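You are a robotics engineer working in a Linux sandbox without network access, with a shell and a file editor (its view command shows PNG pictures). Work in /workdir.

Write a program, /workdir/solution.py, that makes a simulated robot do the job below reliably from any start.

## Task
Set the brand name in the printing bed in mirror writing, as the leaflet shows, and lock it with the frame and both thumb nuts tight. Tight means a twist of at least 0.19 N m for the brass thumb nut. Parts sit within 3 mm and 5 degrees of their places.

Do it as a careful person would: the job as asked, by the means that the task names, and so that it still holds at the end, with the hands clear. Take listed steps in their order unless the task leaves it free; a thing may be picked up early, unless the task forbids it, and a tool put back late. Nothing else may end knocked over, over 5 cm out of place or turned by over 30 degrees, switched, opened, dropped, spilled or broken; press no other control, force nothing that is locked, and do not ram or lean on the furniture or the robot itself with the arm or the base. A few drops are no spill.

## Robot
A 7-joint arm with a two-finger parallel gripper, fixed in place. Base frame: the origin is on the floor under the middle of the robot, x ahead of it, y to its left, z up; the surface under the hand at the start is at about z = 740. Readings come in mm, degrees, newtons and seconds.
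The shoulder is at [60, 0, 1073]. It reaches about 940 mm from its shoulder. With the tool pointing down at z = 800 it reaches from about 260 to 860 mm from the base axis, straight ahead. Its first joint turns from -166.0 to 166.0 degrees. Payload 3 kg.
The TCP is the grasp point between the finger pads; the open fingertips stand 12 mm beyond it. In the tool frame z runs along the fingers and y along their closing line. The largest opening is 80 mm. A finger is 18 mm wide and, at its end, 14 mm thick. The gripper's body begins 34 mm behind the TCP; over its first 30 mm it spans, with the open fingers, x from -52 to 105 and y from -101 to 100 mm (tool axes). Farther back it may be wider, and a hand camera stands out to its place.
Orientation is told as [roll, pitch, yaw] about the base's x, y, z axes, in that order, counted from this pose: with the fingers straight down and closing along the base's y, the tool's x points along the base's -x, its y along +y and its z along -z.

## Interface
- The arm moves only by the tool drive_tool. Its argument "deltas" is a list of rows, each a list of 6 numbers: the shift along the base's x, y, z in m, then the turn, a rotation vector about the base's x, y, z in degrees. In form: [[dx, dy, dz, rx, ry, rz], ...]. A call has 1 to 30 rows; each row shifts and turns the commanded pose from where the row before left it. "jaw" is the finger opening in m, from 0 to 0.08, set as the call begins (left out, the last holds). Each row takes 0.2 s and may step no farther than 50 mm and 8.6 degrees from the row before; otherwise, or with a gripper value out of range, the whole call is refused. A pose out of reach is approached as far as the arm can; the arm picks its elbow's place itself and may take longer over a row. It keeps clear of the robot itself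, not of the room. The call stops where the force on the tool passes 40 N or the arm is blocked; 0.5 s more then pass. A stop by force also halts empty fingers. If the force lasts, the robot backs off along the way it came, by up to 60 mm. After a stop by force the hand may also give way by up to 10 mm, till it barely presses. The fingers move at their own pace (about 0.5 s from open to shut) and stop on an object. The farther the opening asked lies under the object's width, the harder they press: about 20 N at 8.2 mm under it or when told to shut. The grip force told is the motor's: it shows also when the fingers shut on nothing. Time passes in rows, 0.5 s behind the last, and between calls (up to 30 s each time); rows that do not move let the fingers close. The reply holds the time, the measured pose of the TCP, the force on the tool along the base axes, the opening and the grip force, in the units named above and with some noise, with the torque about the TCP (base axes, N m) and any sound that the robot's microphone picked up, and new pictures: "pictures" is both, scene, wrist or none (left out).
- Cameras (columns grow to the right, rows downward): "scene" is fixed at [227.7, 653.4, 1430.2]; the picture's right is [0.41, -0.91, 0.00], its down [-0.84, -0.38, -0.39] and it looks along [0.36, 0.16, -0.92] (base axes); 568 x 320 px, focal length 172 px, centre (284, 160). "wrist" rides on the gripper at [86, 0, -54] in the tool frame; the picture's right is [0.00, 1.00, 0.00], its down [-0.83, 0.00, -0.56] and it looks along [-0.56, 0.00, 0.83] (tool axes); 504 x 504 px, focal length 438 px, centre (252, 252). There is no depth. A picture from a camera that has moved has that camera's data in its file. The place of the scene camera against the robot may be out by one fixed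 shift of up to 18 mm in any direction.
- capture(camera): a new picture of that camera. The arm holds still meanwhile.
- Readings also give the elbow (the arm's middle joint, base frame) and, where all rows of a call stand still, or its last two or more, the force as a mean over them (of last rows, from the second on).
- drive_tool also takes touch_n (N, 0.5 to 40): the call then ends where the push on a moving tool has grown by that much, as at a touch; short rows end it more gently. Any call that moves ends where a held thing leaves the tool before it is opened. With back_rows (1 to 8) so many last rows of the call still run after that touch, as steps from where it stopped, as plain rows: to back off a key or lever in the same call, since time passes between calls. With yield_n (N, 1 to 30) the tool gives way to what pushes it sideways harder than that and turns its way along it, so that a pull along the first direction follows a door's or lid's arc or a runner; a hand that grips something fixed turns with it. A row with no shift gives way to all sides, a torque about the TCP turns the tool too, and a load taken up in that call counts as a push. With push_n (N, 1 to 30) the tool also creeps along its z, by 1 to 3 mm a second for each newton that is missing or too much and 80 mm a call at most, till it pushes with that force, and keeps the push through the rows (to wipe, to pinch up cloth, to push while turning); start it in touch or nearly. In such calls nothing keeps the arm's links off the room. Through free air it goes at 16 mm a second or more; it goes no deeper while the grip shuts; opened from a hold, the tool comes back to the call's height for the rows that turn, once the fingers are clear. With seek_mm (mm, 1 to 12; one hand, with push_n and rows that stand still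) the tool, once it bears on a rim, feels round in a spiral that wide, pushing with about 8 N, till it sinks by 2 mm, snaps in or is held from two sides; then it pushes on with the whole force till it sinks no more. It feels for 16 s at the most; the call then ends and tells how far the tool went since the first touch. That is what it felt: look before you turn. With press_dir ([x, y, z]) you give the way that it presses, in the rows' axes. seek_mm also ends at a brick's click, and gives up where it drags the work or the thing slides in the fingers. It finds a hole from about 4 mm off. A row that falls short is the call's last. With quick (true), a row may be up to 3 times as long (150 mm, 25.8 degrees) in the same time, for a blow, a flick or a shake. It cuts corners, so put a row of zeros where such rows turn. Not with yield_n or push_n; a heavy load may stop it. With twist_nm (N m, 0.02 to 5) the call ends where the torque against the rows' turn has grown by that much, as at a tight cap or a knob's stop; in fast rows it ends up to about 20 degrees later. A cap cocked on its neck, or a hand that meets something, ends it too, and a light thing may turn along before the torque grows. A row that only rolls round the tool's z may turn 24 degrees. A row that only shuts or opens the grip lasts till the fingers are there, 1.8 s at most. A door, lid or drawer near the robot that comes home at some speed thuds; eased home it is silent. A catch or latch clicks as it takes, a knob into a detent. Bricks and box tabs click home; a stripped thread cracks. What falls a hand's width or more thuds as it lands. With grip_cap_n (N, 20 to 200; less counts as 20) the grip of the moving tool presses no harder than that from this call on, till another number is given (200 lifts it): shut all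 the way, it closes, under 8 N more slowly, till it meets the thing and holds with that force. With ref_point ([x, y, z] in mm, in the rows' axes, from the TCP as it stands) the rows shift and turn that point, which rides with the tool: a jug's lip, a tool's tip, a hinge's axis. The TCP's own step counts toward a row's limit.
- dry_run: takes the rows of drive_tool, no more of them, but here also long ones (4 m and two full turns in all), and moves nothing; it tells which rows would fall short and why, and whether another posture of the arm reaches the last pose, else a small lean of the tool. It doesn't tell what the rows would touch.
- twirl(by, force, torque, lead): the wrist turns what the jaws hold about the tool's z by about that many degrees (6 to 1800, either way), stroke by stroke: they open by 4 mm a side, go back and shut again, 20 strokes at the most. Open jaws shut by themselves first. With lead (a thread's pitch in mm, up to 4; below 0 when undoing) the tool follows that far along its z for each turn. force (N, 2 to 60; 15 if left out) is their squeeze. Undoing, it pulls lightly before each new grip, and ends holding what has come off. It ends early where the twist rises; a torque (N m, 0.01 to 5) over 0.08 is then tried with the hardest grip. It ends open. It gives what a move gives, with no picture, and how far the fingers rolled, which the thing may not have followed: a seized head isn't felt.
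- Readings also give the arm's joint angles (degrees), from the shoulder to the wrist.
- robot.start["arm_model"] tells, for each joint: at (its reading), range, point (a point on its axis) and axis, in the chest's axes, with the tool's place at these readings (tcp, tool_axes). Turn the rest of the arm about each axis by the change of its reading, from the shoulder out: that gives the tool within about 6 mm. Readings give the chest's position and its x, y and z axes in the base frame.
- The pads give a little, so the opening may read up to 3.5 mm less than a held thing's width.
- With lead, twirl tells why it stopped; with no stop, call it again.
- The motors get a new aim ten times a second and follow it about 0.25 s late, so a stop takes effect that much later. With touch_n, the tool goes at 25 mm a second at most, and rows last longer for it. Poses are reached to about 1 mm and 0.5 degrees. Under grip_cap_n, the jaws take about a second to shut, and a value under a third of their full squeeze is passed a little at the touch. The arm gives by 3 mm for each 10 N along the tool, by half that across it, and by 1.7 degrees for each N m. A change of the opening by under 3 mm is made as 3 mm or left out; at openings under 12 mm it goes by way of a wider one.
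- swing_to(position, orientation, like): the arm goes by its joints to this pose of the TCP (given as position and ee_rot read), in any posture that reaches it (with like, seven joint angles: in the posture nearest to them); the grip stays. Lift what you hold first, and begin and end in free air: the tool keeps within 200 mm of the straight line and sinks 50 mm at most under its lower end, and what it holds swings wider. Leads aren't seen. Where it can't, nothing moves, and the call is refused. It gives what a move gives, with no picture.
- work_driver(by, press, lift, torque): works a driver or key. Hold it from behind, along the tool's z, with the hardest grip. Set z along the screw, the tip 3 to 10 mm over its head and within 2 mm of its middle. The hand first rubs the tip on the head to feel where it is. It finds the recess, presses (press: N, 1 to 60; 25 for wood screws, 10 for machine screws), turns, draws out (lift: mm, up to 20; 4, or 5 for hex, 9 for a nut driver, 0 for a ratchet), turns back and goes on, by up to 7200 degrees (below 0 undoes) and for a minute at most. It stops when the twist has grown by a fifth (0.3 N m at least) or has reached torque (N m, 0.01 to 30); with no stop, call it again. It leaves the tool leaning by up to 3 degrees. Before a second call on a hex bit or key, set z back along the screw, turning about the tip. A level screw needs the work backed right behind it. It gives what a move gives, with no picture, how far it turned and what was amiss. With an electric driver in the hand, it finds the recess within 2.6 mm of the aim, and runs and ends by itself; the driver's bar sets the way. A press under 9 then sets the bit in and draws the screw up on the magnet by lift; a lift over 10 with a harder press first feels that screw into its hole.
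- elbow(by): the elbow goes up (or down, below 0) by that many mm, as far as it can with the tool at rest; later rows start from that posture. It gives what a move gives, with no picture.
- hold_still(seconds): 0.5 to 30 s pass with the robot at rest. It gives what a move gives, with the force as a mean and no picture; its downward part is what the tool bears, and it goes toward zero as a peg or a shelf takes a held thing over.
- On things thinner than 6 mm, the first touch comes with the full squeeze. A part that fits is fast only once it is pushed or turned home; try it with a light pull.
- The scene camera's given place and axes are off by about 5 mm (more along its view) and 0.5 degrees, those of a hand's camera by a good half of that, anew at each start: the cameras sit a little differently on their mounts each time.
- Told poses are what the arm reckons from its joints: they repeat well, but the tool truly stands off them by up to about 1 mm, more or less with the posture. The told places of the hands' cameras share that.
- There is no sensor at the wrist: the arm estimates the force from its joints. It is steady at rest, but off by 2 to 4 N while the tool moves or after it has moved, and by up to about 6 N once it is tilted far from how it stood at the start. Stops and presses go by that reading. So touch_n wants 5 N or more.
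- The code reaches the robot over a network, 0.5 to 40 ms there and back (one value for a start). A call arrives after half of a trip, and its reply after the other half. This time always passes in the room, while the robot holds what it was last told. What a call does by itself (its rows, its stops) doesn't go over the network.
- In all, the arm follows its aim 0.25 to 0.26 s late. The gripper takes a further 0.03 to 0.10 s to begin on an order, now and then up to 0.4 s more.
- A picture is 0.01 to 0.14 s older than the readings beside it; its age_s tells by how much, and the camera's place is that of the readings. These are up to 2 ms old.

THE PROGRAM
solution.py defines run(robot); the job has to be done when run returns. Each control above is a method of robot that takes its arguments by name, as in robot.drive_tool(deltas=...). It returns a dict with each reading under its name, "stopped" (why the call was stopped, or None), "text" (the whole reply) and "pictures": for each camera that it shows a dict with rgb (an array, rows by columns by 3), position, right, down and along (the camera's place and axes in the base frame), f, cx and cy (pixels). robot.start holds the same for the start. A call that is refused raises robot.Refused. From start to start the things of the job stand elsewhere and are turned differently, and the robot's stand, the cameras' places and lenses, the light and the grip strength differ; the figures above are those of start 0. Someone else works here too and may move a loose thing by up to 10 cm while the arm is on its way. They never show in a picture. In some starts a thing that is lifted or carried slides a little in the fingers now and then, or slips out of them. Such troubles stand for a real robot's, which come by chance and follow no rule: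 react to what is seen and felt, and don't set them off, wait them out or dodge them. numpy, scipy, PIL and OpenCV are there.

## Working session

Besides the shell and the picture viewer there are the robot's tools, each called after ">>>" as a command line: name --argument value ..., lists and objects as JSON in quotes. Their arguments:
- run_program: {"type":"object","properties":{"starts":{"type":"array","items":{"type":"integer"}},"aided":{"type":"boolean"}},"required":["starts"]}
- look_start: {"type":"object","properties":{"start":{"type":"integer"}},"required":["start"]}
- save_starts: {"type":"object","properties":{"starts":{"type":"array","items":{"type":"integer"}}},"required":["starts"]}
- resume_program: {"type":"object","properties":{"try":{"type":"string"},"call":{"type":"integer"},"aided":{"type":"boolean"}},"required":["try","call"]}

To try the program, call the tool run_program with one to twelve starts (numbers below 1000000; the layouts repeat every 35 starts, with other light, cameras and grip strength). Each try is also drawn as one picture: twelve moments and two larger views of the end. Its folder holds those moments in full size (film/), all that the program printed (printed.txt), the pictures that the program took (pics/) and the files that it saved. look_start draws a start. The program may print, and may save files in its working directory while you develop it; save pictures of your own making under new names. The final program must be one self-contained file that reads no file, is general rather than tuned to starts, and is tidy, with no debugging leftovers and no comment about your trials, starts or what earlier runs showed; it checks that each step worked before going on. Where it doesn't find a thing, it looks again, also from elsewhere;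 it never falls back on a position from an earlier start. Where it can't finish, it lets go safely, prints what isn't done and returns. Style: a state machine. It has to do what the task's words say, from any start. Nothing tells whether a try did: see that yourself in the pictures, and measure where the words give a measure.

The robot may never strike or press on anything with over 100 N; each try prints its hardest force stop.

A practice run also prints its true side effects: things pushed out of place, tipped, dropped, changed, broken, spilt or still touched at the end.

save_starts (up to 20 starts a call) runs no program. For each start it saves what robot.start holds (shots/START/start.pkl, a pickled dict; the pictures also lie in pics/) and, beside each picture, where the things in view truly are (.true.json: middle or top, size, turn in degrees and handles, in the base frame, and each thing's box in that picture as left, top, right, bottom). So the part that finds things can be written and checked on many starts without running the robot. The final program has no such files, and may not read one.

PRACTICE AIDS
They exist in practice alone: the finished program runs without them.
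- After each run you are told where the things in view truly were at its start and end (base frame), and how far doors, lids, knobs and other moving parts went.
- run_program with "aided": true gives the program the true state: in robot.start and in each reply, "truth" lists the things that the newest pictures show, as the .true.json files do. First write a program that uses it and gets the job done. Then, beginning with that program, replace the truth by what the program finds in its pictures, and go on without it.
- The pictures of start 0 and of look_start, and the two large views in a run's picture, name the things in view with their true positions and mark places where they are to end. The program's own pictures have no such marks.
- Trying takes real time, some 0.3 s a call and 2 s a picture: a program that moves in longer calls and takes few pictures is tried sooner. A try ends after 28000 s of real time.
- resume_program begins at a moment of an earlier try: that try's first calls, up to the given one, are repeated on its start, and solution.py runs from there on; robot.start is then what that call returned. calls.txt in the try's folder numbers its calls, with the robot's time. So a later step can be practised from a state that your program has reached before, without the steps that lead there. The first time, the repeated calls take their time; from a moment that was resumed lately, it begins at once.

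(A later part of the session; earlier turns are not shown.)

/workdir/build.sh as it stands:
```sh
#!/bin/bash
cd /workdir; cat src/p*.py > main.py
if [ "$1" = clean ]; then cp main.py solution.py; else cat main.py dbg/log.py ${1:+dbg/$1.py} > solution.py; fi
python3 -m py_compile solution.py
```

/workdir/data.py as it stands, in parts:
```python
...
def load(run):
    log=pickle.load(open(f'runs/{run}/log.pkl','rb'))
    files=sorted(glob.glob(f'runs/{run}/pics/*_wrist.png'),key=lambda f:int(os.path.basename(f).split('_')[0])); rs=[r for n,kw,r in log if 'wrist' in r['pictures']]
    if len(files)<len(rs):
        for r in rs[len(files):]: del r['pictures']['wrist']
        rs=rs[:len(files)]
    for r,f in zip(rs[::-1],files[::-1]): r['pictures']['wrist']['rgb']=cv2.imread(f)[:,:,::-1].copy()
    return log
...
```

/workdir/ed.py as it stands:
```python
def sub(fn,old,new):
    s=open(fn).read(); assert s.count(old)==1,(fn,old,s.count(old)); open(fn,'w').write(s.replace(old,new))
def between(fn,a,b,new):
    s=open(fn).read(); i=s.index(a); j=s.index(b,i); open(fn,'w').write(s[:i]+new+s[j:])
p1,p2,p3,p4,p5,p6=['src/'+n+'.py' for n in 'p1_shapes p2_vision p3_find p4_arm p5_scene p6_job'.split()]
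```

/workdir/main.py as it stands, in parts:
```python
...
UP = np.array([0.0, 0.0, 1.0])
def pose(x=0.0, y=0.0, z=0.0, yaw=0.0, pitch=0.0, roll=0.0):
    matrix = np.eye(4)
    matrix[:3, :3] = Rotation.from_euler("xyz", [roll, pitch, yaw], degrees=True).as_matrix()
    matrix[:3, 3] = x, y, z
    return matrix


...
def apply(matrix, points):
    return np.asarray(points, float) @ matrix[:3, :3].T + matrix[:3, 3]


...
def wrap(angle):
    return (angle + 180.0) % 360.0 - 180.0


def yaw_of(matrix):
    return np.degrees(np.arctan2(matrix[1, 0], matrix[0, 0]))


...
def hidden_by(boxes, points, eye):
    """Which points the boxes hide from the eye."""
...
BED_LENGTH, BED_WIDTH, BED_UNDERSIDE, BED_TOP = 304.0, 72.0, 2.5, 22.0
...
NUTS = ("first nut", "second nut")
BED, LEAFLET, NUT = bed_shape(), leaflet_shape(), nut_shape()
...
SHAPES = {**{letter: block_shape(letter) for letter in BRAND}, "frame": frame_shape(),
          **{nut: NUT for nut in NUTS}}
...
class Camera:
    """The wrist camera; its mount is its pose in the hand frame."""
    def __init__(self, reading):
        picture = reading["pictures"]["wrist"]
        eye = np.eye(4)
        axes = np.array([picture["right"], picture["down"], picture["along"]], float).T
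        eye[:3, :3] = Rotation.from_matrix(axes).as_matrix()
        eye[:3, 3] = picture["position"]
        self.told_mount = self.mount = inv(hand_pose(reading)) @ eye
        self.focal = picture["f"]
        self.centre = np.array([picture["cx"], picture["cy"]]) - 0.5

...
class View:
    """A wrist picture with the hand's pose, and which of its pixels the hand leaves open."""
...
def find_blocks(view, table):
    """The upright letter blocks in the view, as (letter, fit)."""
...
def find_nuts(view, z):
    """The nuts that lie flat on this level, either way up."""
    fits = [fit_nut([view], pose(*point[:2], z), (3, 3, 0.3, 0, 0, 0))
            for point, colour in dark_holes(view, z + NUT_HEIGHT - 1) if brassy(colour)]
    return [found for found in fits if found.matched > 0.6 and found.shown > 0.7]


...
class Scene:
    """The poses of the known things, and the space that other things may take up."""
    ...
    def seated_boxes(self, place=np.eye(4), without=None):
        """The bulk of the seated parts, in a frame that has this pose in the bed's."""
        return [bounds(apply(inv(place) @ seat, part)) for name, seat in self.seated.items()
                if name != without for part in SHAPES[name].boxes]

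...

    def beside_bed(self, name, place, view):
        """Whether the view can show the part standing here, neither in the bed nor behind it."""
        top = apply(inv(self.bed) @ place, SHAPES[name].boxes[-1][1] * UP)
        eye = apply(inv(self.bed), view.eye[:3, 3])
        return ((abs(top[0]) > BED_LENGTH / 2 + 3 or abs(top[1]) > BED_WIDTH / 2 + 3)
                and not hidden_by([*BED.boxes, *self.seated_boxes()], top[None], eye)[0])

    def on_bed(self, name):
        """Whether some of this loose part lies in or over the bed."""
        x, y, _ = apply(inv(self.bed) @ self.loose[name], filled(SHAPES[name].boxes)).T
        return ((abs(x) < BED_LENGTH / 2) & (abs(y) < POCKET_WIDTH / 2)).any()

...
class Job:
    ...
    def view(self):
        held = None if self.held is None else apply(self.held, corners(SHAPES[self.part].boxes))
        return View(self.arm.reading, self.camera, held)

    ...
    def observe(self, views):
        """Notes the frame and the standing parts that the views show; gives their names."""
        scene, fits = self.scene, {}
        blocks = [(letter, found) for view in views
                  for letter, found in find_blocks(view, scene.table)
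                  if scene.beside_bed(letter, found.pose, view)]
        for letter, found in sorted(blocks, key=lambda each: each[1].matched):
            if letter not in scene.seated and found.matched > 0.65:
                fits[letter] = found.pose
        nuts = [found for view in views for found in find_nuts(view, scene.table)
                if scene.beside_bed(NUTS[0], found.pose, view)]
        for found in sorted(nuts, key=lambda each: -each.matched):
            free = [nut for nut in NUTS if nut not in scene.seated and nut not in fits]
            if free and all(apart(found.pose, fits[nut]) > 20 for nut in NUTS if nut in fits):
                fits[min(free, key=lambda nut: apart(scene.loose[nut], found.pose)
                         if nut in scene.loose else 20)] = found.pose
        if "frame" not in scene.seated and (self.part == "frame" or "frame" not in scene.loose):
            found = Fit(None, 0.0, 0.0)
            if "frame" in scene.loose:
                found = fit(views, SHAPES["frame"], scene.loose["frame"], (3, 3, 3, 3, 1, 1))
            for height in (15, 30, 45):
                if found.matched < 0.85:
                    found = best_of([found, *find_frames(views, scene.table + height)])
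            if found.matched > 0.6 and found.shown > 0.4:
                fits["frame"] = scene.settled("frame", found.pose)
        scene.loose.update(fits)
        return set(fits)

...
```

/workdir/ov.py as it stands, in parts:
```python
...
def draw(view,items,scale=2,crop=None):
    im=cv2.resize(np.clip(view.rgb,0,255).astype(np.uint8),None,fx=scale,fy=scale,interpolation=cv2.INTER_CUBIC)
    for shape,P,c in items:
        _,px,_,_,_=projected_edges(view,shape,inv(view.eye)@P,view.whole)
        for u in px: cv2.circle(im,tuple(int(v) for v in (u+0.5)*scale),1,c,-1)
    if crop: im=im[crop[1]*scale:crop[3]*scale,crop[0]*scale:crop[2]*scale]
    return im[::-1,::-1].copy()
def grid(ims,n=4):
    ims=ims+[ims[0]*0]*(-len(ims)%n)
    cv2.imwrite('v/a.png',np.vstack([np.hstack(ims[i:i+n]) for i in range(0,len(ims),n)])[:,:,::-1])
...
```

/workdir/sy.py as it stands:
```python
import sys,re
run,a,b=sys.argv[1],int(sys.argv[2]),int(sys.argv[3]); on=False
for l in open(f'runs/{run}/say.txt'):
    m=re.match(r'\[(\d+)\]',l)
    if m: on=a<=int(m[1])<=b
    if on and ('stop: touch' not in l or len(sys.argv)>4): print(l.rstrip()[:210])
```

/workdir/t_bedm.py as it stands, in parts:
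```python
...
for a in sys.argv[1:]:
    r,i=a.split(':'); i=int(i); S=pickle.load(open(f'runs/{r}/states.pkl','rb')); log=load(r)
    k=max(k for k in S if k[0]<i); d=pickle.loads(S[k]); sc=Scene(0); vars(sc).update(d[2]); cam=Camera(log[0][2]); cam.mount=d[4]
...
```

```bash
cd /workdir; python3 sy.py 038_start172 0 30 | cut -c1-220; python3 sy.py 038_start172 218 262 | cut -c1-220; python3 sy.py 038_start166 225 260 | cut -c1-220
```

```text
[0] FIND_BED  t=0
[4]     swing_to [521.6, -43.1, 1108.8] [ 14. -10. -18. 122.  -3.  78.   3.] [ -4. -10.  -1. 122.  -0.  78.   0.]
[6]     swing_to [258.9, 419.0, 1110.6] [ 29. -12.  33. 122.   6.  78.  -5.] [ 62. -10.   2. 122.   0.  78.  -0.]
[7] FIND_LEAFLET  t=16
[8] CALIBRATE  t=19
[18]     table 740.2 mount (-0.5 2.3 -2.1 | 0.2 0.2 -0.2) leaflet True
[18] SURVEY  t=45
[21]     swing_to [588.6, 519.7, 1064.6] [  33.   27.   16.   89.  -21.   49. -142.] [  45.   26.    1.   89.  -12.   48. -147.]
[28]     swing_to [324.2, 485.9, 1065.2] [ 76.  14. -16.  99.   3.  88.  -3.] [62. 14. -1. 99.  0. 88. -0.]
[30]     loose ['A', 'C', 'T', 'L', 'M', 'I', 'R', 'O', 'first nut', 'second nut', 'frame']
[30] LOCATE M t=77
[223] INSPECT frame t=534
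[225]     seated 2 M ok (0.7 -0.4 0.7 | 0.0 0.0 0.2) m0.93
[225]     seated 2 A ok (0.8 0.0 0.6 | 0.0 0.0 -0.0) m0.95
[225]     seated 2 R ok (1.0 -0.0 0.6 | 0.0 0.0 -0.0) m0.98
[225]     seated 2 L ok (1.2 -0.2 0.5 | 0.0 0.0 -0.0) m0.87
[225]     seated 2 I ok (1.2 0.4 -0.1 | 0.0 0.0 0.0) m0.78
[225]     seated 2 C ok (1.3 0.3 0.3 | 0.0 0.0 0.1) m0.90
[225]     seated 2 O ok (1.3 0.3 0.2 | 0.0 0.0 0.3) m0.89
[225]     seated 2 T ok (1.0 0.4 -0.0 | 0.0 0.0 -0.0) m0.83
[225]     seated 2 frame ok (0.3 0.3 -0.5 | 0.6 0.0 -0.1) m0.98
[225] LOCATE first nut t=542
[225]     at (-60.2 626.6 -0.0 | 0.0 0.0 45.2) TRUE ([-246.5, 168.4, 6.8], -119, 0)
[225] SEARCH first nut t=542
[225]     silhouette 0 None
[225] SURVEY first nut t=542
[229]     swing_to [473.7, 636.6, 1064.6] [  44.   31.   19.   83.  -24.   52. -141.] [  58.   29.    1.   84.  -12.   50. -147.]
[234]     swing_to [214.4, 597.7, 1064.8] [ 88.  27. -16.  80.   6.  94.  -4.] [75. 26.  1. 80. -0. 93.  0.]
[238]     swing_to [542.5, 265.5, 1064.9] [ 45.  14. -18. 100.   4.  87.  -3.] [ 28.  13.   0. 100.  -0.  87.   0.]
[238]     loose ['second nut', 'first nut']
[238] LOCATE first nut t=574
[239]     at (235.0 48.5 -0.0 | 0.0 0.0 45.2) grasp (0.0 0.0 14.0 | 0.0 0.0 40.0) (25.0, 37.0, 0, True) cost 0 TRUE ([233.9, 48.8, 6.8], -142, 0)
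[239] PICK first nut t=578
[244]     held (0.1 -0.5 -13.4 | -0.1 0.1 -40.0) change (0.2 -0.5 0.5 | 0.0 -0.0 0.0) m0.91 s1.00
[244]     width 23.8 force 27.7 [1.4, 2.2, -0.7]
[244] SET first nut t=589
[245]     held (0.1 -0.5 -13.4 | -0.0 0.2 -40.0) change (-0.0 -0.0 0.0 | 0.1 0.0 0.0) m0.92 s1.00
[245]     bed change (-0.4 -1.4 -0.0 | 0.0 0.0 -0.0) m0.46 s0.37
[249] TIGHTEN first nut t=598
[254]     stroke False [23.8, 23.8, 23.8, 23.8, 23.8] [-0.08, 0.05, -0.04, -0.05, 0.01] [0.3, -1.8, -2.8] [485.9, 441.9, 789.7] 28.3
[262]     stroke False [23.8, 23.8, 23.8, 23.8, 23.8] [-0.1, -0.12, 0.04, -0.06, 0.08] [-6.5, -3.8, 2.7] [484.0, 442.5, 783.9] 28.0
[225]     width 53.4 force 28.0 [0.5, 2.1, 0.8]
[225] SHIFT frame t=516
[230]     to (-244.3 -51.7 0.0 | 0.0 0.0 -100.0) TRUE ([-245.7, -51.5, 1.6], -100, 0) ([-17.3, 153.0, 6.6], -1, 0)
[230] INSPECT frame t=529
[232]     seated 2 M ok (0.3 -0.0 1.1 | 0.0 0.0 0.2) m0.93
[232]     seated 2 A ok (0.5 -0.2 0.8 | 0.0 0.0 -0.1) m0.91
[232]     seated 2 R ok (0.7 0.1 0.9 | 0.0 0.0 0.1) m0.89
[232]     seated 2 L ok (0.8 0.3 0.8 | 0.0 0.0 -0.3) m0.84
[232]     seated 2 I ok (0.8 0.5 0.4 | 0.0 0.0 -0.3) m0.78
[232]     seated 2 C ok (0.9 0.6 0.5 | 0.0 0.0 -0.0) m0.89
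[232]     seated 2 O ok (1.0 0.6 0.5 | 0.0 0.0 0.2) m0.93
[232]     seated 2 T ok (0.3 0.3 0.1 | 0.0 0.0 0.2) m0.84
[232] LOCATE frame t=537
[234]     swing_to [45.7, 606.8, 1043.5] [76. 18. 17. 98. -5. 75.  4.] [89. 17.  3. 98. -1. 75.  1.]
[234]     at (-243.7 -50.2 -0.0 | -0.0 0.0 -99.9) grasp (16.0 -0.0 13.0 | 0.0 0.0 180.0) (56.0, 68.0, 4, True) cost 3 TRUE ([-245.4, -51.3, 1.6], -100, 0) ([-17.1, 153.2, 6.6], -1, 0)
[234] PICK frame t=542
[237]   !! Setback the hand met something over the part 'frame'
[237] RECOVER frame t=550
[240] SEARCH frame t=556
[243]     swing_to [73.1, 730.7, 1043.6] [  73.   31.   22.   84.  -18.   59. -147.] [  87.   29.    4.   84.   -7.   58. -153.]
[246]     swing_to [-14.9, 650.3, 1043.3] [112.  23. -22.  93.  19.  70.  64.] [93. 22.  1. 93. 10. 68. 69.]
[246]     at (-208.4 6.9 -0.0 | -0.0 0.0 -99.6) TRUE ([-209.4, 6.0, 1.6], -99, 0)
[246] INSPECT frame t=577
[248]     seated 2 M ok (0.4 0.0 0.9 | 0.0 0.0 0.3) m0.92
[248]     seated 2 A ok (0.6 -0.1 0.5 | 0.0 0.0 0.0) m0.92
[248]     seated 2 R ok (0.8 0.2 0.7 | 0.0 0.0 0.1) m0.88
[248]     seated 2 L ok (0.9 0.4 0.6 | 0.0 0.0 -0.4) m0.85
[248]     seated 2 I ok (0.9 0.6 0.3 | 0.0 0.0 -0.2) m0.78
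[248]     seated 2 C ok (1.0 0.6 0.4 | 0.0 0.0 0.0) m0.89
[248]     seated 2 O ok (1.0 0.6 0.5 | 0.0 0.0 0.0) m0.92
[248]     seated 2 T ok (0.3 0.3 -0.1 | 0.0 0.0 0.2) m0.77
[248] LOCATE frame t=586
[249]     at (-208.3 6.1 -0.0 | -0.0 0.0 -99.6) grasp (16.0 -0.0 13.0 | 0.0 0.0 180.0) (56.0, 68.0, 4, True) cost 6 TRUE ([-209.6, 6.0, 1.6], -99, 0) ([-17.5, 153.3, 6.6], -1, 0)
[249] PICK frame t=589
[255]     held (15.2 0.0 -12.1 | 0.1 -0.2 -180.0) change (-0.9 0.0 0.2 | -0.1 -0.0 0.0) m0.87 s0.53
[255]     width 55.4 force 28.0 [0.1, 0.0, -1.9]
[255] SET frame t=601
[256]     held (15.6 0.0 -12.2 | 0.7 -0.2 -180.0) change (0.4 0.1 -0.1 | -0.6 -0.0 -0.0) m0.86 s0.53
```

```bash
cd /workdir; cat src/p3_find.py
```

```text
# ---------------------------------------------------------------------------------------------
# Finding things
# ---------------------------------------------------------------------------------------------

def find_bed(view, table, shape):
    """The bed, found by its yellow strip, or None."""
    red, green, blue = view.rgb.transpose(2, 0, 1)
    yellow = (green - blue > 0.35 * green + 15) & (green > 0.75 * red) & (green < 1.15 * red)
    fits = []
    for pixels in blobs(yellow & (view.open > 0), 60):
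        points = view.cast(pixels, table + BED_TOP)[:, :2].astype(np.float32)
        (x, y), sides, angle = cv2.minAreaRect(points)
        if abs(max(sides) - STRIP_LENGTH) > 15 or min(sides) > 25:
            continue
        for turn in (0, 180):
            strip = pose(x, y, table, angle + turn + (90 if sides[0] < sides[1] else 0))
            guess = strip @ pose(y=BED_WIDTH / 2 + min(sides) / 2 - STRIP_WIDTH)
            fits.append(fit([view], shape, guess, (8, 8, 4, 0, 0, 3), (12, 8, 5, 3, 2, 2)))
    fits = [found for found in fits if found.matched > 0.6 and found.shown > 0.5]
    return best_of(fits).pose if fits else None


def find_leaflet(view, bed):
    """The leaflet's sheet, which leans back somewhere behind the bed, or None."""
    def sheet(x, y, yaw):
        return bed @ pose(x, y, 4.0, yaw, roll=90.0 - LEAFLET_LEAN)

    def score(place):
        return edge_score([view], LEAFLET, sheet(*place), 4)

    rows = sorted(itertools.product([0], range(150, 360, 7), range(-20, 21, 2)), key=score)
    places = sorted(((x, y, yaw) for _, y, yaw in rows[-6:] for x in range(-180, 181, 8)),
                    key=lambda place: score((place[0], place[1] + place[0] * np.tan(
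                        np.radians(place[2])), place[2])))
    fits = [fit([view], LEAFLET, sheet(x, y + x * np.tan(np.radians(yaw)), yaw),
                (10, 3, 10, 0.5, 3, 2), (10, 6, 4, 2, 2)) for x, y, yaw in places[-5:]]
    best = best_of(fits)
    return best.pose if best.matched > 0.55 else None


PATCH = np.stack(np.meshgrid(*[np.arange(-22.0, 23.0)] * 2), -1)


def unit_pattern(patch):
    pattern = cv2.GaussianBlur(patch.astype(np.float32), (0, 0), 1.0).ravel()
    return unit(pattern - pattern.mean())


def glyph_templates():
    """Each letter at each turn, about its centroid: (letter, yaw, centroid) and the patterns."""
    keys, patterns = [], []
    for letter, loops in GLYPHS.items():
        drawing = np.zeros((400, 400), np.uint8)
        cv2.fillPoly(drawing, [np.int32(np.array(loop) * 10 + 200) for loop in loops], 1)
        centroid = np.argwhere(drawing).mean(0)[::-1] / 10 - 20
        for yaw in range(0, 180 if letter in SYMMETRIC else 360, 6):
            points = PATCH @ pose(yaw=yaw)[:2, :2] + centroid
            keys.append((letter, yaw, centroid))
            patterns.append(unit_pattern(sample(drawing, points * 10 + 200)))
    return keys, np.array(patterns)


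GLYPH_KEYS, GLYPH_PATTERNS = glyph_templates()


def find_blocks(view, table):
    """The upright letter blocks in the view, as (letter, fit)."""
    red = view.rgb @ np.float32([1, -2, 1]) > 0.2 * view.rgb.sum(-1) + 5
    face = (BODY_TOP + GLYPH_TOP) / 2
    found = []
    for pixels in whole_blobs(red, view, 50):
        points = view.cast(pixels, table + face)
        if not 22 < max(cv2.minAreaRect(points[:, :2].astype(np.float32))[1]) < 45:
            continue
        alone = np.zeros(red.shape, np.float32)
        alone[pixels[:, 1], pixels[:, 0]] = 1
        middle = points.mean(0)
        patch = sample(alone, view.project(middle + np.dstack([PATCH, 0 * PATCH[..., 0]])))
        likeness = GLYPH_PATTERNS @ unit_pattern(patch)
        if likeness.max() > 0.7:
            letter, yaw, centroid = GLYPH_KEYS[np.argmax(likeness)]
            guess = pose(*middle[:2], table, yaw) @ pose(*-centroid)
            found.append((letter, fit([view], SHAPES[letter], guess, (3, 3, 0.3, 0, 0, 5),
                                      (5, 3, 2, 2))))
    return [(letter, best) for letter, best in found if best.matched > 0.5 and best.shown > 0.7]


def dark_holes(view, z):
    """Small dark spots on a plain ground at about this level, as (point, colour of the ground)."""
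    middle = view.cast(view.camera.centre, z)
    steps = np.arange(-320.0, 321.0)
    points = middle + np.dstack([*np.meshgrid(steps, steps), np.zeros((len(steps),) * 2)])
    pixels = view.project(points).astype(np.float32)
    level = cv2.remap(view.rgb, pixels, None, cv2.INTER_LINEAR)
    radius = norm(PATCH[12:-12, 12:-12], axis=-1)
    core, ring = radius < 2.5, (radius > 6) & (radius < 9.5)
    grey = level.mean(-1)
    depth = 1 - (cv2.filter2D(grey, -1, core / core.sum()) + 8) / (
        cv2.erode(grey, ring.astype(np.uint8)) + 8)
    ground = cv2.filter2D(level, -1, ring / ring.sum())
    peaks = (depth > 0.15) & (depth == cv2.dilate(depth, np.ones((13, 13))))
    return [(point, colour) for point, colour in zip(points[peaks], ground[peaks])
            if view.shows(point)]


def brassy(colour):
    red, green, blue = colour
    return green - blue > 0.08 * green + 10 and green > 0.6 * red


def fit_nut(views, guess, spread):
    """Refines a nut's pose, and finds out which way round it lies."""
    first, second = (fit(views, NUT, place, spread, (5, 3, 2, 2))
                     for place in (guess, guess @ pose(z=NUT_HEIGHT, roll=180)))
    return second if second.matched > first.matched + 0.02 else first


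def find_nuts(view, z):
    """The nuts that lie flat on this level, either way up."""
    fits = [fit_nut([view], pose(*point[:2], z), (3, 3, 0.3, 0, 0, 0))
            for point, colour in dark_holes(view, z + NUT_HEIGHT - 1) if brassy(colour)]
    return [found for found in fits if found.matched > 0.6 and found.shown > 0.7]


def find_frames(views, level):
    """Fits of the frame, found by its two holes at about this level; it may lie flat or askew."""
    holes = []
    for point, _ in itertools.chain(*(dark_holes(view, level) for view in views)):
        if all(norm(point - other) > 4 for other in holes):
            holes.append(point)
    guesses = []
    for first, second in itertools.combinations(holes, 2):
        if abs(norm(second - first) - 2 * STUD_X) < 15:
            yaw = np.degrees(np.arctan2(*(second - first)[1::-1]))
            guesses += [pose(*(first + second) / 2, yaw, 0, roll) @ pose(z=-FRAME_THICKNESS)
                        for roll in (-30, -15, 0, 15, 30)]
    guesses.sort(key=lambda guess: -edge_score(views, SHAPES["frame"], guess, 5))
    return [fit(views, SHAPES["frame"], guess, (8, 8, 10, 12, 4, 3), (10, 8, 6, 4, 3, 2, 2))
            for guess in guesses[:5]]


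def looks_framed(view, bed):
    """Whether the ends of the bed are covered by the frame, which is lighter than its rails."""
    plates = [(x, y, NUT_SEAT) for x in range(-142, 143, 4) for y in (-22, -16, 16, 22)
              if abs(x) > WINDOW_LENGTH / 2 + 5]
    rails = [(x, y, BED_TOP) for x, y in itertools.product(range(-142, 143, 4), (-32.5, 32.5))
             if abs(x) > WINDOW_LENGTH / 2 + 5]
    light, dark = (sample(view.rgb, view.project(points[view.shows(points)])).mean(-1)
                   for points in (apply(bed, plates), apply(bed, rails)))
    return len(light) > 0 and len(dark) > 0 and light.mean() > 1.35 * dark.mean()


# The kinds of colour, and what a pixel of each kind counts in the four zones of a silhouette:
# outside, in a ring round it, on its body and on its glyph.
OTHER, WOOD, RED, BRASS, KNOWN_RED, HIDDEN = range(6)
BLOCK_MERITS = [(0, 0, -2, -2), (0, -1, 2, -2), (0, -1, -1, 4), (0, 0, 0, -2), (0, 0, -1, 0),
                (0, 0, 0, 0)]
NUT_MERITS = [(0, 0, -2, 0), (0, 0, 1, 0), (0, 0, -2, 0), (0, -2, 2.5, 0), (0, 0, -1, 0),
              (0, 0, 0, 0)]
QUARTER_TURNS = [nudge([0, 0, 0, *turn])
                 for turn in Rotation.create_group("O").as_rotvec(degrees=True)]


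def colour_kinds(view, known):
    """The kind of each pixel's colour; warm ones that the known things account for are hidden."""
    red, green, blue = np.log(view.rgb + 10).transpose(2, 0, 1)
    redness, yellowness = (step - np.median(step) for step in (red - green, green - blue))
    glaring = view.rgb.max(-1) > 235
    warm = (redness + yellowness > 0.28) & (redness > 0.03)
    brass = (yellowness > 0.42) & (yellowness > redness + 0.33)
    wood = warm | glaring & (yellowness > 0.12)
    kinds = np.select([brass, warm & (redness > yellowness + 0.3), wood, glaring],
                      [BRASS, RED, WOOD, HIDDEN], OTHER)
    untold, glyphs = view.open.copy(), np.zeros_like(view.open)
    for shape, place in known:
        if shape is BED:
            view.cover_thing(untold, STRIP, place, 1.0)
        elif shape is not SHAPES["frame"]:
            view.cover_thing(untold, shape, place, 1.0)
        if shape.glyph and place[2, 2] > 0.99:
            loops = [np.int32(8 * view.project(apply(place, loop))) for loop in shape.glyph]
            cv2.fillPoly(glyphs, loops[len(loops) // 2:], 1, shift=3)
    glyphs = cv2.erode(glyphs, np.ones((3, 3))) > 0
    kinds[(untold == 0) & ~glyphs & (kinds != OTHER) | (view.open == 0)] = HIDDEN
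    kinds[glyphs & (kinds == RED)] = KNOWN_RED
    return kinds.astype(np.uint8)


class Silhouettes:
    """Finds a block or a nut that lies anyhow, by the colours that several views show."""

    def __init__(self, views, shape, scene):
        self.views, self.shape, self.scene = views, shape, scene
        self.kinds = [colour_kinds(view, scene.things()) for view in views]
        self.fixed = np.array([box(2000, 2000, -100, 0), *BED.boxes, *scene.seated_boxes()])
        self.bulk = np.vstack([np.vstack([points, (points + np.roll(points, 1, 0)) / 2,
                                          (points + np.roll(points, 2, 0)) / 2])
                               for points in shape.solids])
        self.cameras = [inv(view.eye) for view in views]
        self.merits = np.array(NUT_MERITS if shape is NUT else BLOCK_MERITS)
        self.middle = pose(z=shape.outline[:, 2].max() / 2)
        self.random = np.random.default_rng(0)

    def lumps(self, near, reach, searched):
        """The likeliest points for the part's middle near a point, but not near searched ones."""
        steps, levels = np.arange(-reach, reach, 4.0), self.scene.table + np.arange(7.0, 65.0, 6.0)
        cells = np.stack(np.meshgrid(near[0] + steps, near[1] + steps, levels), -1).reshape(-1, 3)
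        total, count = np.zeros((2, len(cells)))
        for view, kinds in zip(self.views, self.kinds):
            merit = np.float32(self.merits[:, 2:].max(1).clip(-2, 2))[kinds]
            pixels = view.project(cells)
            total += sample(cv2.GaussianBlur(merit, (0, 0), 5), pixels)
            count += sample(view.open, pixels, cv2.INTER_NEAREST)
        score = np.where(count >= 2, total / (count + 0.5), 0)
        for point in searched:
            score[norm(cells - point, axis=1) < 50] = 0
        for _ in range(10):
            if score.max() > 0.4:
                best = cells[np.argmax(score)]
                score[norm((cells - best) * (1, 1, 0.5), axis=1) < 25] = 0
                yield best

    def likeness(self, place):
        """How well the views bear out this pose of the part; about 1 at best."""
        merit, areas = 0.0, []
        cuts = np.cumsum([len(points) for points in (*self.shape.solids, *self.shape.glyph)])
        for view, camera, kinds in zip(self.views, self.cameras, self.kinds):
            in_camera = camera @ place
            pixels = view.camera.project(apply(in_camera, self.shape.outline))
            low, high = np.int32(pixels.min(0)) - 6, np.int32(pixels.max(0)) + 8
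            if low.min() < 0 or (high > kinds.shape[::-1]).any():
                continue
            *pieces, _ = np.split(np.int32((pixels - low) * 8), cuts)
            hulls = [cv2.convexHull(piece) for piece in pieces[:len(self.shape.solids)]]
            loops = pieces[len(hulls):]
            layers = [([hull], 2) for hull in hulls]
            glyph = [(loops[:len(loops) // 2], 3), (loops[len(loops) // 2:], 3)] if loops else []
            faces_eye = -in_camera[:3, 3] @ in_camera[:3, 2] > BODY_TOP
            zones = np.zeros((high - low)[::-1], np.uint8)
            cv2.polylines(zones, hulls, True, 1, 9, shift=3)
            for outlines, zone in layers + glyph if faces_eye else glyph + layers:
                cv2.fillPoly(zones, outlines, zone, shift=3)
            counts = cv2.calcHist([kinds[low[1]:high[1], low[0]:high[0]], zones], [0, 1], None,
                                  [6, 4], [0, 6, 0, 4]) * (in_camera[2, 3] / 300) ** 2
            merit += (counts * self.merits).sum()
            areas.append(2 * counts[:HIDDEN, 2:].sum() + 0.3 * counts[HIDDEN, 2:].sum())
        bulk = apply(inv(self.scene.bed) @ place, self.bulk)[:, None]
        sunk = np.minimum(bulk - self.fixed[:, 0], self.fixed[:, 1] - bulk).min(2).max()
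        return merit / sum(areas) - 0.03 * max(0.0, sunk - 0.5) if len(areas) >= 2 else -1.0

    def moved(self, place, step):
        return place @ self.middle @ step @ inv(self.middle)

    def improved(self, places, count, steps, size):
        """The best of the poses, each improved by random steps, the best first."""
        scored = []
        for place in sorted(places, key=self.likeness)[-count:]:
            best = self.likeness(place)
            for step in self.random.normal(size=(steps, 6)) * size * (1, 1, 1, 3, 3, 3):
                trial = self.moved(place, nudge(step * (self.random.random(6) < 0.5)))
                likeness = self.likeness(trial)
                if likeness > best:
                    best, place = likeness, trial
            scored.append((best, len(scored), place))
        return [place for _, _, place in sorted(scored, reverse=True)]

    def best_at(self, point):
        """The likeliest pose with the part's middle about at this point."""
        turns = [pose(yaw=yaw) for yaw in range(0, 90, 15)]
        turns += [pose(yaw=yaw, pitch=45) for yaw in range(0, 180, 30)]
        places = [pose(*point) @ turn @ quarter @ inv(self.middle)
                  for turn in turns for quarter in QUARTER_TURNS]
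        places = self.improved(self.improved(places, 36, 30, 3.0), 6, 100, 2.0)
        places += [self.moved(places[0], turn) for turn in QUARTER_TURNS]
        return self.improved(self.improved(places, 20, 50, 1.5), 4, 200, 0.7)[0]

    def borne(self, place):
        """Whether the table, something low on it or a known thing may bear the part."""
        points = apply(place, self.bulk)
        return (points[:, 2].min() < self.scene.table + BED_TOP
                or any(gap(shape.boxes, other, points) < 8 for shape, other in self.scene.things()))

    def find(self, near, reach, searched):
        """The part's pose within reach of a point, or None."""
        places = []
        for place in filter(self.borne, map(self.best_at, self.lumps(near, reach, searched))):
            places.append(place)
            if self.likeness(place) > 0.8:
                break
        for _ in range(5):
            places.sort(key=self.likeness)
            if places and self.likeness(places[-1]) < 0.8:
                places.append(self.best_at((places[-1] @ self.middle)[:3, 3]))
        best = max(places, key=self.likeness, default=None)
        if best is None or self.likeness(best) < (0.58 if self.shape is NUT else 0.68):
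            return None
        if self.shape is NUT:
            level = pose(*(best @ self.middle)[:3, 3]) @ inv(self.middle)
            flat = fit_nut(self.views, fit(self.views, NUT, level, (3, 3, 4, 0, 0, 0)).pose,
                           (2, 2, 3, 4, 4, 0))
            best = flat.pose if flat.matched > 0.7 else best
        return best


def clutter_votes(view, known):
    """How much each pixel speaks for an unknown thing; known holds (shape, pose) of the others."""
    told = view.open.copy()
    for shape, place in known:
        view.cover_thing(told, shape, place, 5.0)
    votes = np.float32(-0.7) * (view.open > told)
    if told.mean() > 0.25:
        shade = np.log(view.rgb + 10)
        shade -= np.median(shade[told > 0], axis=0)
        light = shade.mean(-1)
        plain = (norm(shade - light[..., None], axis=-1) < 0.15) & (light > -0.8)
        votes[plain & (told > 0)] = -100
        for pixels in whole_blobs(~plain & (told > 0), view, 20):
            votes[pixels[:, 1], pixels[:, 0]] = 1
    return votes
```

```bash
cd /workdir; python3 - <<'E'
import pickle,glob,numpy as np
from main import *
for r in sorted(glob.glob('runs/03[0578]_*')):
    try: table,bed,leaf,mount=pickle.load(open(r+'/cal.pkl','rb'))
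    except Exception: continue
    log=pickle.load(open(r+'/log.pkl','rb'))
    T=[t for _,_,x in log for t in x.get('truth',[]) if t['name']=='leaflet']
    if leaf is None or not T: print(r,'none',leaf is None); continue
    print(r[5:],np.round(apply(inv(leaf),T[0]['centre']),0),round(wrap(T[0]['yaw']-yaw_of(leaf)),1),end=' | ')
E
```

```text
030_start35 [ -1. 159. -21.] 0.5 | 030_start39 [  3. 159. -19.] 0.0 | 030_start41 [  1. 154. -20.] 0.1 | 030_start43 [ -2. 155. -20.] -0.2 | 030_start44 [ -4. 157. -24.] 0.5 | 030_start57 [  2. 162. -27.] 0.1 | 030_start58 [ -1. 157. -23.] -0.2 | 030_start62 [  0. 157. -21.] 0.6 | 030_start65 [  3. 159. -20.] 0.2 | 030_start67 [  2. 163. -21.] 0.4 | 030_start68 [  5. 159. -17.] 0.1 | 030_start69 [  3. 156. -21.] -0.2 | 035_start105 [  2. 154. -23.] 0.3 | 035_start108 [  0. 162. -15.] 0.0 | 035_start111 [  2. 158. -16.] 0.1 | 035_start114 [  3. 160. -15.] -0.0 | 035_start117 [ -4. 158. -19.] -0.2 | 035_start120 [  1. 157. -22.] 0.0 | 035_start123 [  2. 165. -16.] 0.3 | 035_start126 [ -1. 158. -24.] 0.1 | 035_start129 [ -3. 159. -15.] -0.2 | 035_start132 [ -2. 159. -22.] 0.4 | 035_start135 [  4. 155. -20.] -0.6 | 035_start138 [ -5. 161. -19.] 0.4 | 037_start141 [  3. 159. -21.] 0.1 | 037_start144 [ -3. 156. -20.] 0.2 | 037_start147 [  1. 160. -23.] -0.1 | 037_start150 [ -0. 160. -20.] 0.0 | 037_start153 [  3. 157. -19.] -0.3 | 037_start156 [ -0. 158. -25.] 0.2 | 037_start159 [  2. 158. -13.] 0.3 | 037_start162 [  1. 162. -21.] -0.2 | 037_start165 [ -1. 163. -21.] 0.6 | 037_start168 [ -2. 158. -22.] 0.4 | 037_start171 [  1. 159. -21.] -0.2 | 037_start174 [  1. 160. -17.] -0.2 | 038_start142 [  5. 159. -24.] -0.0 | 038_start145 [  1. 157. -22.] 0.4 | 038_start146 [ -4. 157. -19.] 0.9 | 038_start148 [ -2. 156. -22.] 0.1 | 038_start151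 [ -3. 161. -16.] 0.1 | 038_start154 [  2. 162. -21.] -0.9 | 038_start157 [ -0. 162. -21.] 0.4 | 038_start160 [ -3. 157. -20.] -0.1 | 038_start163 [  1. 160. -25.] -0.6 | 038_start166 [  1. 159. -24.] 0.0 | 038_start169 [  2. 161. -20.] -0.4 | 038_start172 [ -4. 160. -18.] 0.7 | 
```

```bash
cd /workdir; python3 - <<'E'
from ed import *
between(p5,"    def beside_bed(self","    def on_bed(self",'''    def in_the_open(self, name, place, view):
        """Whether the view can show the part here: not in the bed, nor behind bed or leaflet."""
        top, eye = apply(place, SHAPES[name].boxes[-1][1] * UP), view.eye[:3, 3]
        x, y, _ = apply(inv(self.bed), top)
        screens = [([*BED.boxes, *self.seated_boxes()], self.bed), (LEAFLET.boxes, self.leaflet)]
        return ((abs(x) > BED_LENGTH / 2 + 3 or abs(y) > BED_WIDTH / 2 + 3)
                and not any(hidden_by(boxes, apply(inv(at), [top]), apply(inv(at), eye))[0]
                            for boxes, at in screens if at is not None))

''')
s=open(p6).read().replace('scene.beside_bed(','scene.in_the_open('); open(p6,'w').write(s)
E
./build.sh; grep -n 'beside_bed\|in_the_open' main.py; cat ov.py | head -30; python3 - <<'E'
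from ov import *
import glob
for r in sorted(glob.glob('runs/03[78]_*')):
    run=r[5:]; S=pickle.load(open(r+'/states.pkl','rb')); log=load(run)
    ks=sorted(S); k=[k for k in ks if k[1]=='survey'][0]; k2=ks[ks.index(k)+1]
    d=pickle.loads(S[k]); sc=Scene(0); vars(sc).update(d[2]); cam=Camera(log[0][2]); cam.mount=d[4]
    out=[];n=0
    for i in range(k[0]+1,k2[0]+1):
        if 'wrist' not in log[i][2]['pictures']: continue
        v=View(log[i][2],cam)
        for name,f in [*find_blocks(v,sc.table),*(('first nut',f) for f in find_nuts(v,sc.table))]:
            n+=1
            if not sc.in_the_open(name,f.pose,v): out.append((i,name,np.round(apply(inv(sc.bed),f.pose[:3,3]))[:2].tolist(),round(f.matched,2)))
    print(run,n,out)
E
```

```text
1121:    def in_the_open(self, name, place, view):
1568:                  if scene.in_the_open(letter, found.pose, view)]
1573:                if scene.in_the_open(NUTS[0], found.pose, view)]
from data import *
import sys
def draw(view,items,scale=2,crop=None):
    im=cv2.resize(np.clip(view.rgb,0,255).astype(np.uint8),None,fx=scale,fy=scale,interpolation=cv2.INTER_CUBIC)
    for shape,P,c in items:
        _,px,_,_,_=projected_edges(view,shape,inv(view.eye)@P,view.whole)
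        for u in px: cv2.circle(im,tuple(int(v) for v in (u+0.5)*scale),1,c,-1)
    if crop: im=im[crop[1]*scale:crop[3]*scale,crop[0]*scale:crop[2]*scale]
    return im[::-1,::-1].copy()
def grid(ims,n=4):
    ims=ims+[ims[0]*0]*(-len(ims)%n)
    cv2.imwrite('v/a.png',np.vstack([np.hstack(ims[i:i+n]) for i in range(0,len(ims),n)])[:,:,::-1])
def opened(run):
    log=load(run); cam=Camera(log[0][2]); table,bed,leaf,cam.mount=pickle.load(open(f'runs/{run}/cal.pkl','rb')); return log,cam,bed
def helds(run):
    out={}; part=None
    for l in open(f'runs/{run}/say.txt'):
        m=re.match(r'\[(\d+)\] [A-Z_]+ (.*) t=',l)
        if m: part=m[2]
        m=re.match(r'\[(\d+)\] +held \(([^)]*)\)',l)
        if m: v=[float(x) for x in m[2].replace('|','').split()]; out[int(m[1])]=(part,pose(*v[:3],*v[:2:-1]))
    return out
if __name__=='__main__':
    run=sys.argv[1]; log,cam,bed=opened(run); H=helds(run); ims=[]
    for i in map(int,sys.argv[2:]):
        v=View(log[i][2],cam)
        ims.append(draw(v,[(SHAPES[H[i][0]],v.hand@H[i][1],(0,255,255))],2,(120,230,384,504)) if i in H and H[i][0]!='frame' else cv2.resize(draw(v,[(SHAPES[H[i][0]],v.hand@H[i][1],(0,255,255))] if i in H else [],2),(528,548),interpolation=cv2.INTER_AREA)); cv2.putText(ims[-1],str(i),(5,20),0,.7,(255,0,0),2)
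    grid(ims,3)
037_start141 42 []
037_start144 36 []
037_start147 45 []
037_start150 43 []
037_start153 42 []
037_start156 39 []
037_start159 39 []
037_start162 35 []
037_start165 40 []
037_start168 38 []
037_start171 37 []
037_start174 41 []
038_start142 37 []
038_start145 39 []
038_start146 41 []
038_start148 35 []
038_start151 39 []
038_start154 39 []
038_start157 38 []
038_start160 41 []
038_start163 44 []
038_start166 37 []
038_start169 43 []
038_start172 39 []
```

```bash
cd /workdir; python3 - <<'E'
from ov import *
run='038_start172'; S=pickle.load(open(f'runs/{run}/states.pkl','rb')); log=load(run)
ks=sorted(S); prev=None
for a,b in zip(ks,ks[1:]):
    d=pickle.loads(S[b]); L=d[2]['loose']; 
    if d[2]['bed'] is None: continue
    now={n:np.round(apply(inv(d[2]['bed']),L[n][:3,3])[:2],-1).tolist() for n in NUTS if n in L}
    if now!=prev: print(a,b,now)
    if 'first nut' in now and now['first nut'][1]>500 and prev['first nut'][1]<500:
        d=pickle.loads(S[a]); sc=Scene(0); vars(sc).update(d[2]); cam=Camera(log[0][2]); cam.mount=d[4]
        ims=[]
        for i in range(a[0]+1,b[0]+1):
            if 'wrist' not in log[i][2]['pictures']: continue
            v=View(log[i][2],cam); F=find_nuts(v,sc.table)
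            print(i,[(np.round(apply(inv(sc.bed),f.pose[:3,3])),f.matched,sc.in_the_open('first nut',f.pose,v)) for f in F])
            ims.append(draw(v,[(NUT,f.pose,(0,255,0)) for f in F],2))
        grid(ims[:2],2)
    prev=now
E
```

```text
(0, 'find_bed') (7, 'find_leaflet') {}
(18, 'survey') (30, 'locate') {'first nut': [240.0, 50.0], 'second nut': [-250.0, 170.0]}
(66, 'inspect') (68, 'locate') {'first nut': [240.0, 50.0], 'second nut': [-240.0, 170.0]}
(81, 'inspect') (83, 'locate') {'first nut': [230.0, 50.0], 'second nut': [-250.0, 170.0]}
(156, 'locate') (157, 'pick') {'first nut': [240.0, 50.0], 'second nut': [-250.0, 170.0]}
(188, 'search') (194, 'pick') {'first nut': [-60.0, 630.0], 'second nut': [-250.0, 170.0]}
189 [(array([-246.,  170.,   -0.]), np.float64(0.9322033898305084), True), (array([-59., 627.,  -0.]), np.float64(0.7053571428571429), False)]
190 [(array([-245.,  170.,   -0.]), np.float64(0.9636363636363636), True)]
193 [(array([-246.,  170.,    0.]), np.float64(1.0), True)]
(225, 'search') (225, 'survey') {'second nut': [-250.0, 170.0]}
(225, 'survey') (238, 'locate') {'first nut': [230.0, 50.0], 'second nut': [-250.0, 170.0]}
(238, 'locate') (239, 'pick') {'first nut': [240.0, 50.0], 'second nut': [-250.0, 170.0]}
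(239, 'pick') (244, 'set') {'second nut': [-250.0, 170.0]}
(396, 'pick') (402, 'shift') {}
(402, 'shift') (407, 'inspect') {'second nut': [-240.0, 50.0]}
(410, 'pick') (415, 'set') {}
```

View /workdir/v/a.png

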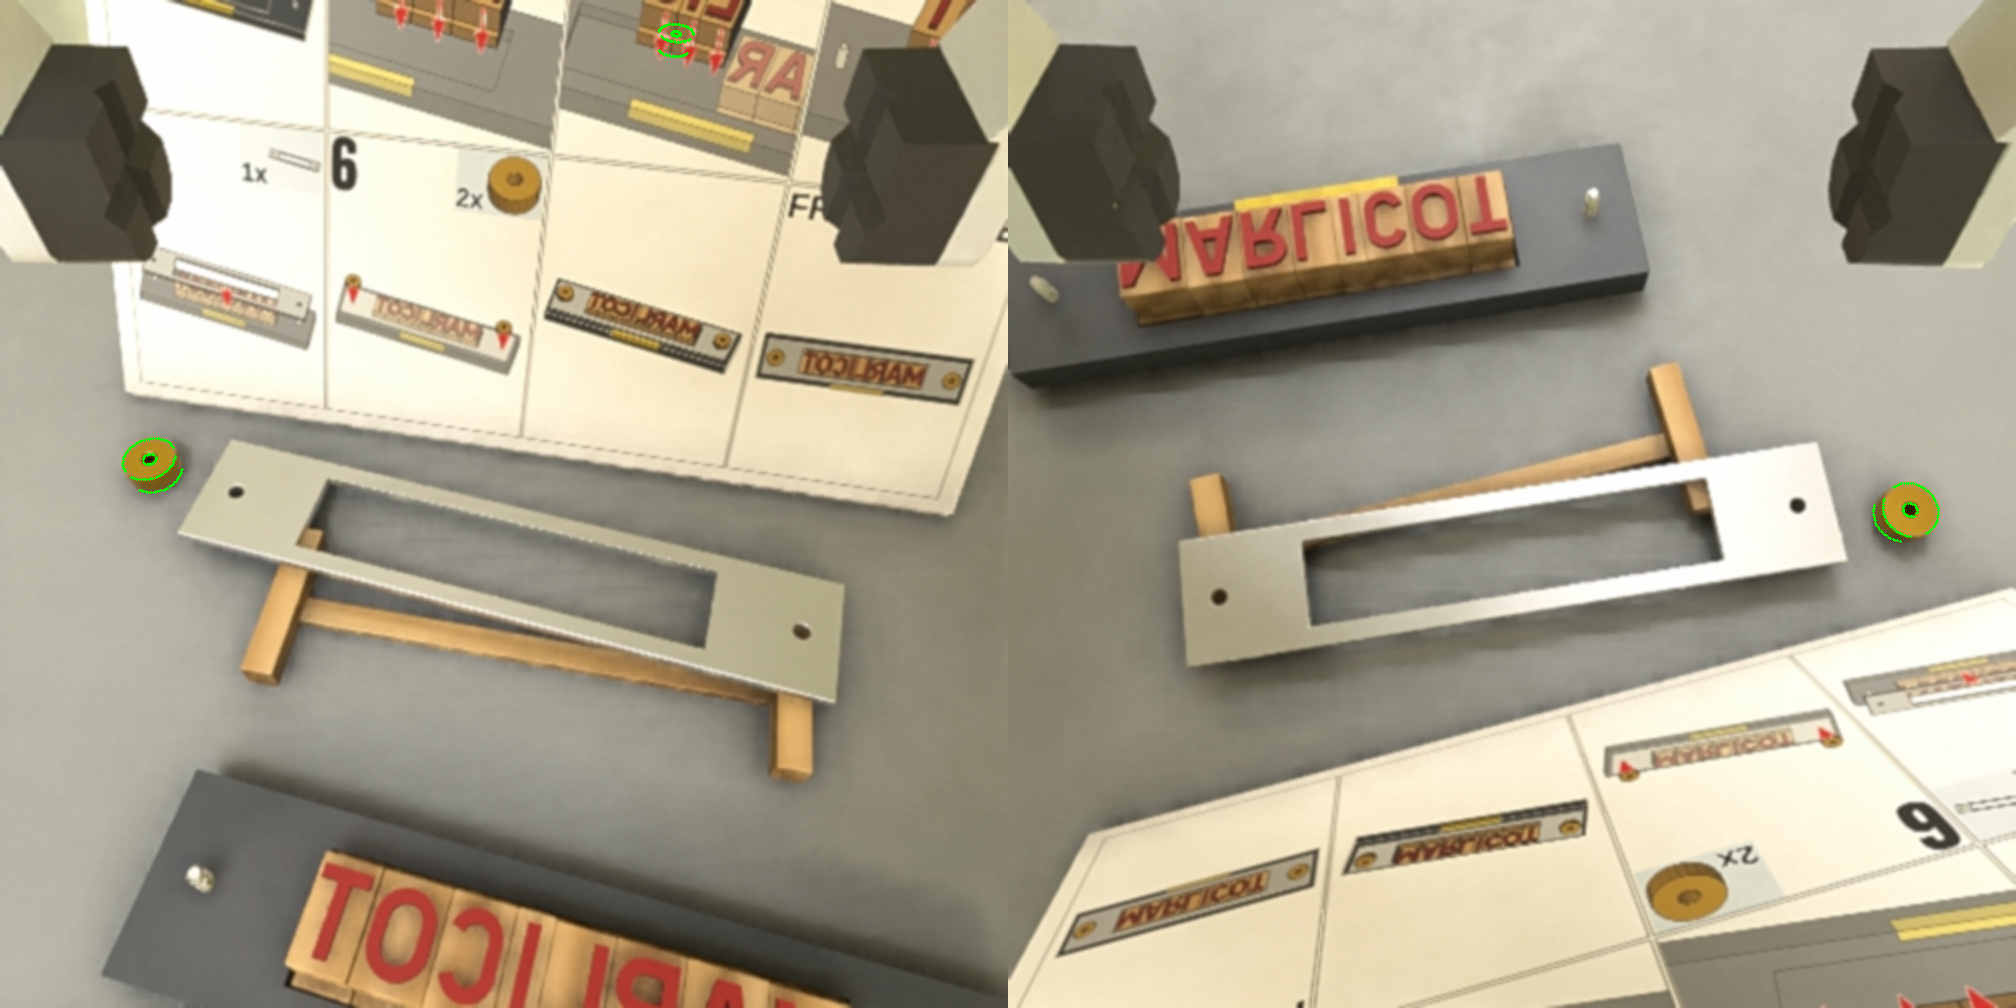

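```bash
cd /workdir; ./build.sh clean; awk 'length>100' solution.py | wc -l; python3 -m pyflakes solution.py 2>&1 | head; grep -nE 'open\(|pickle|truth|say\(|print\(|start [0-9]' solution.py; wc -l solution.py; cp solution.py final_v10.py; cp -r src src_v10
```

```text
0
python3.13: No module named pyflakes
1121:    def in_the_open(self, name, place, view):
1568:                  if scene.in_the_open(letter, found.pose, view)]
1573:                if scene.in_the_open(NUTS[0], found.pose, view)]
1983:        print(f"Not done: {', '.join(self.open_steps())}. Last trouble: {self.trouble}.")
1996 solution.py
```

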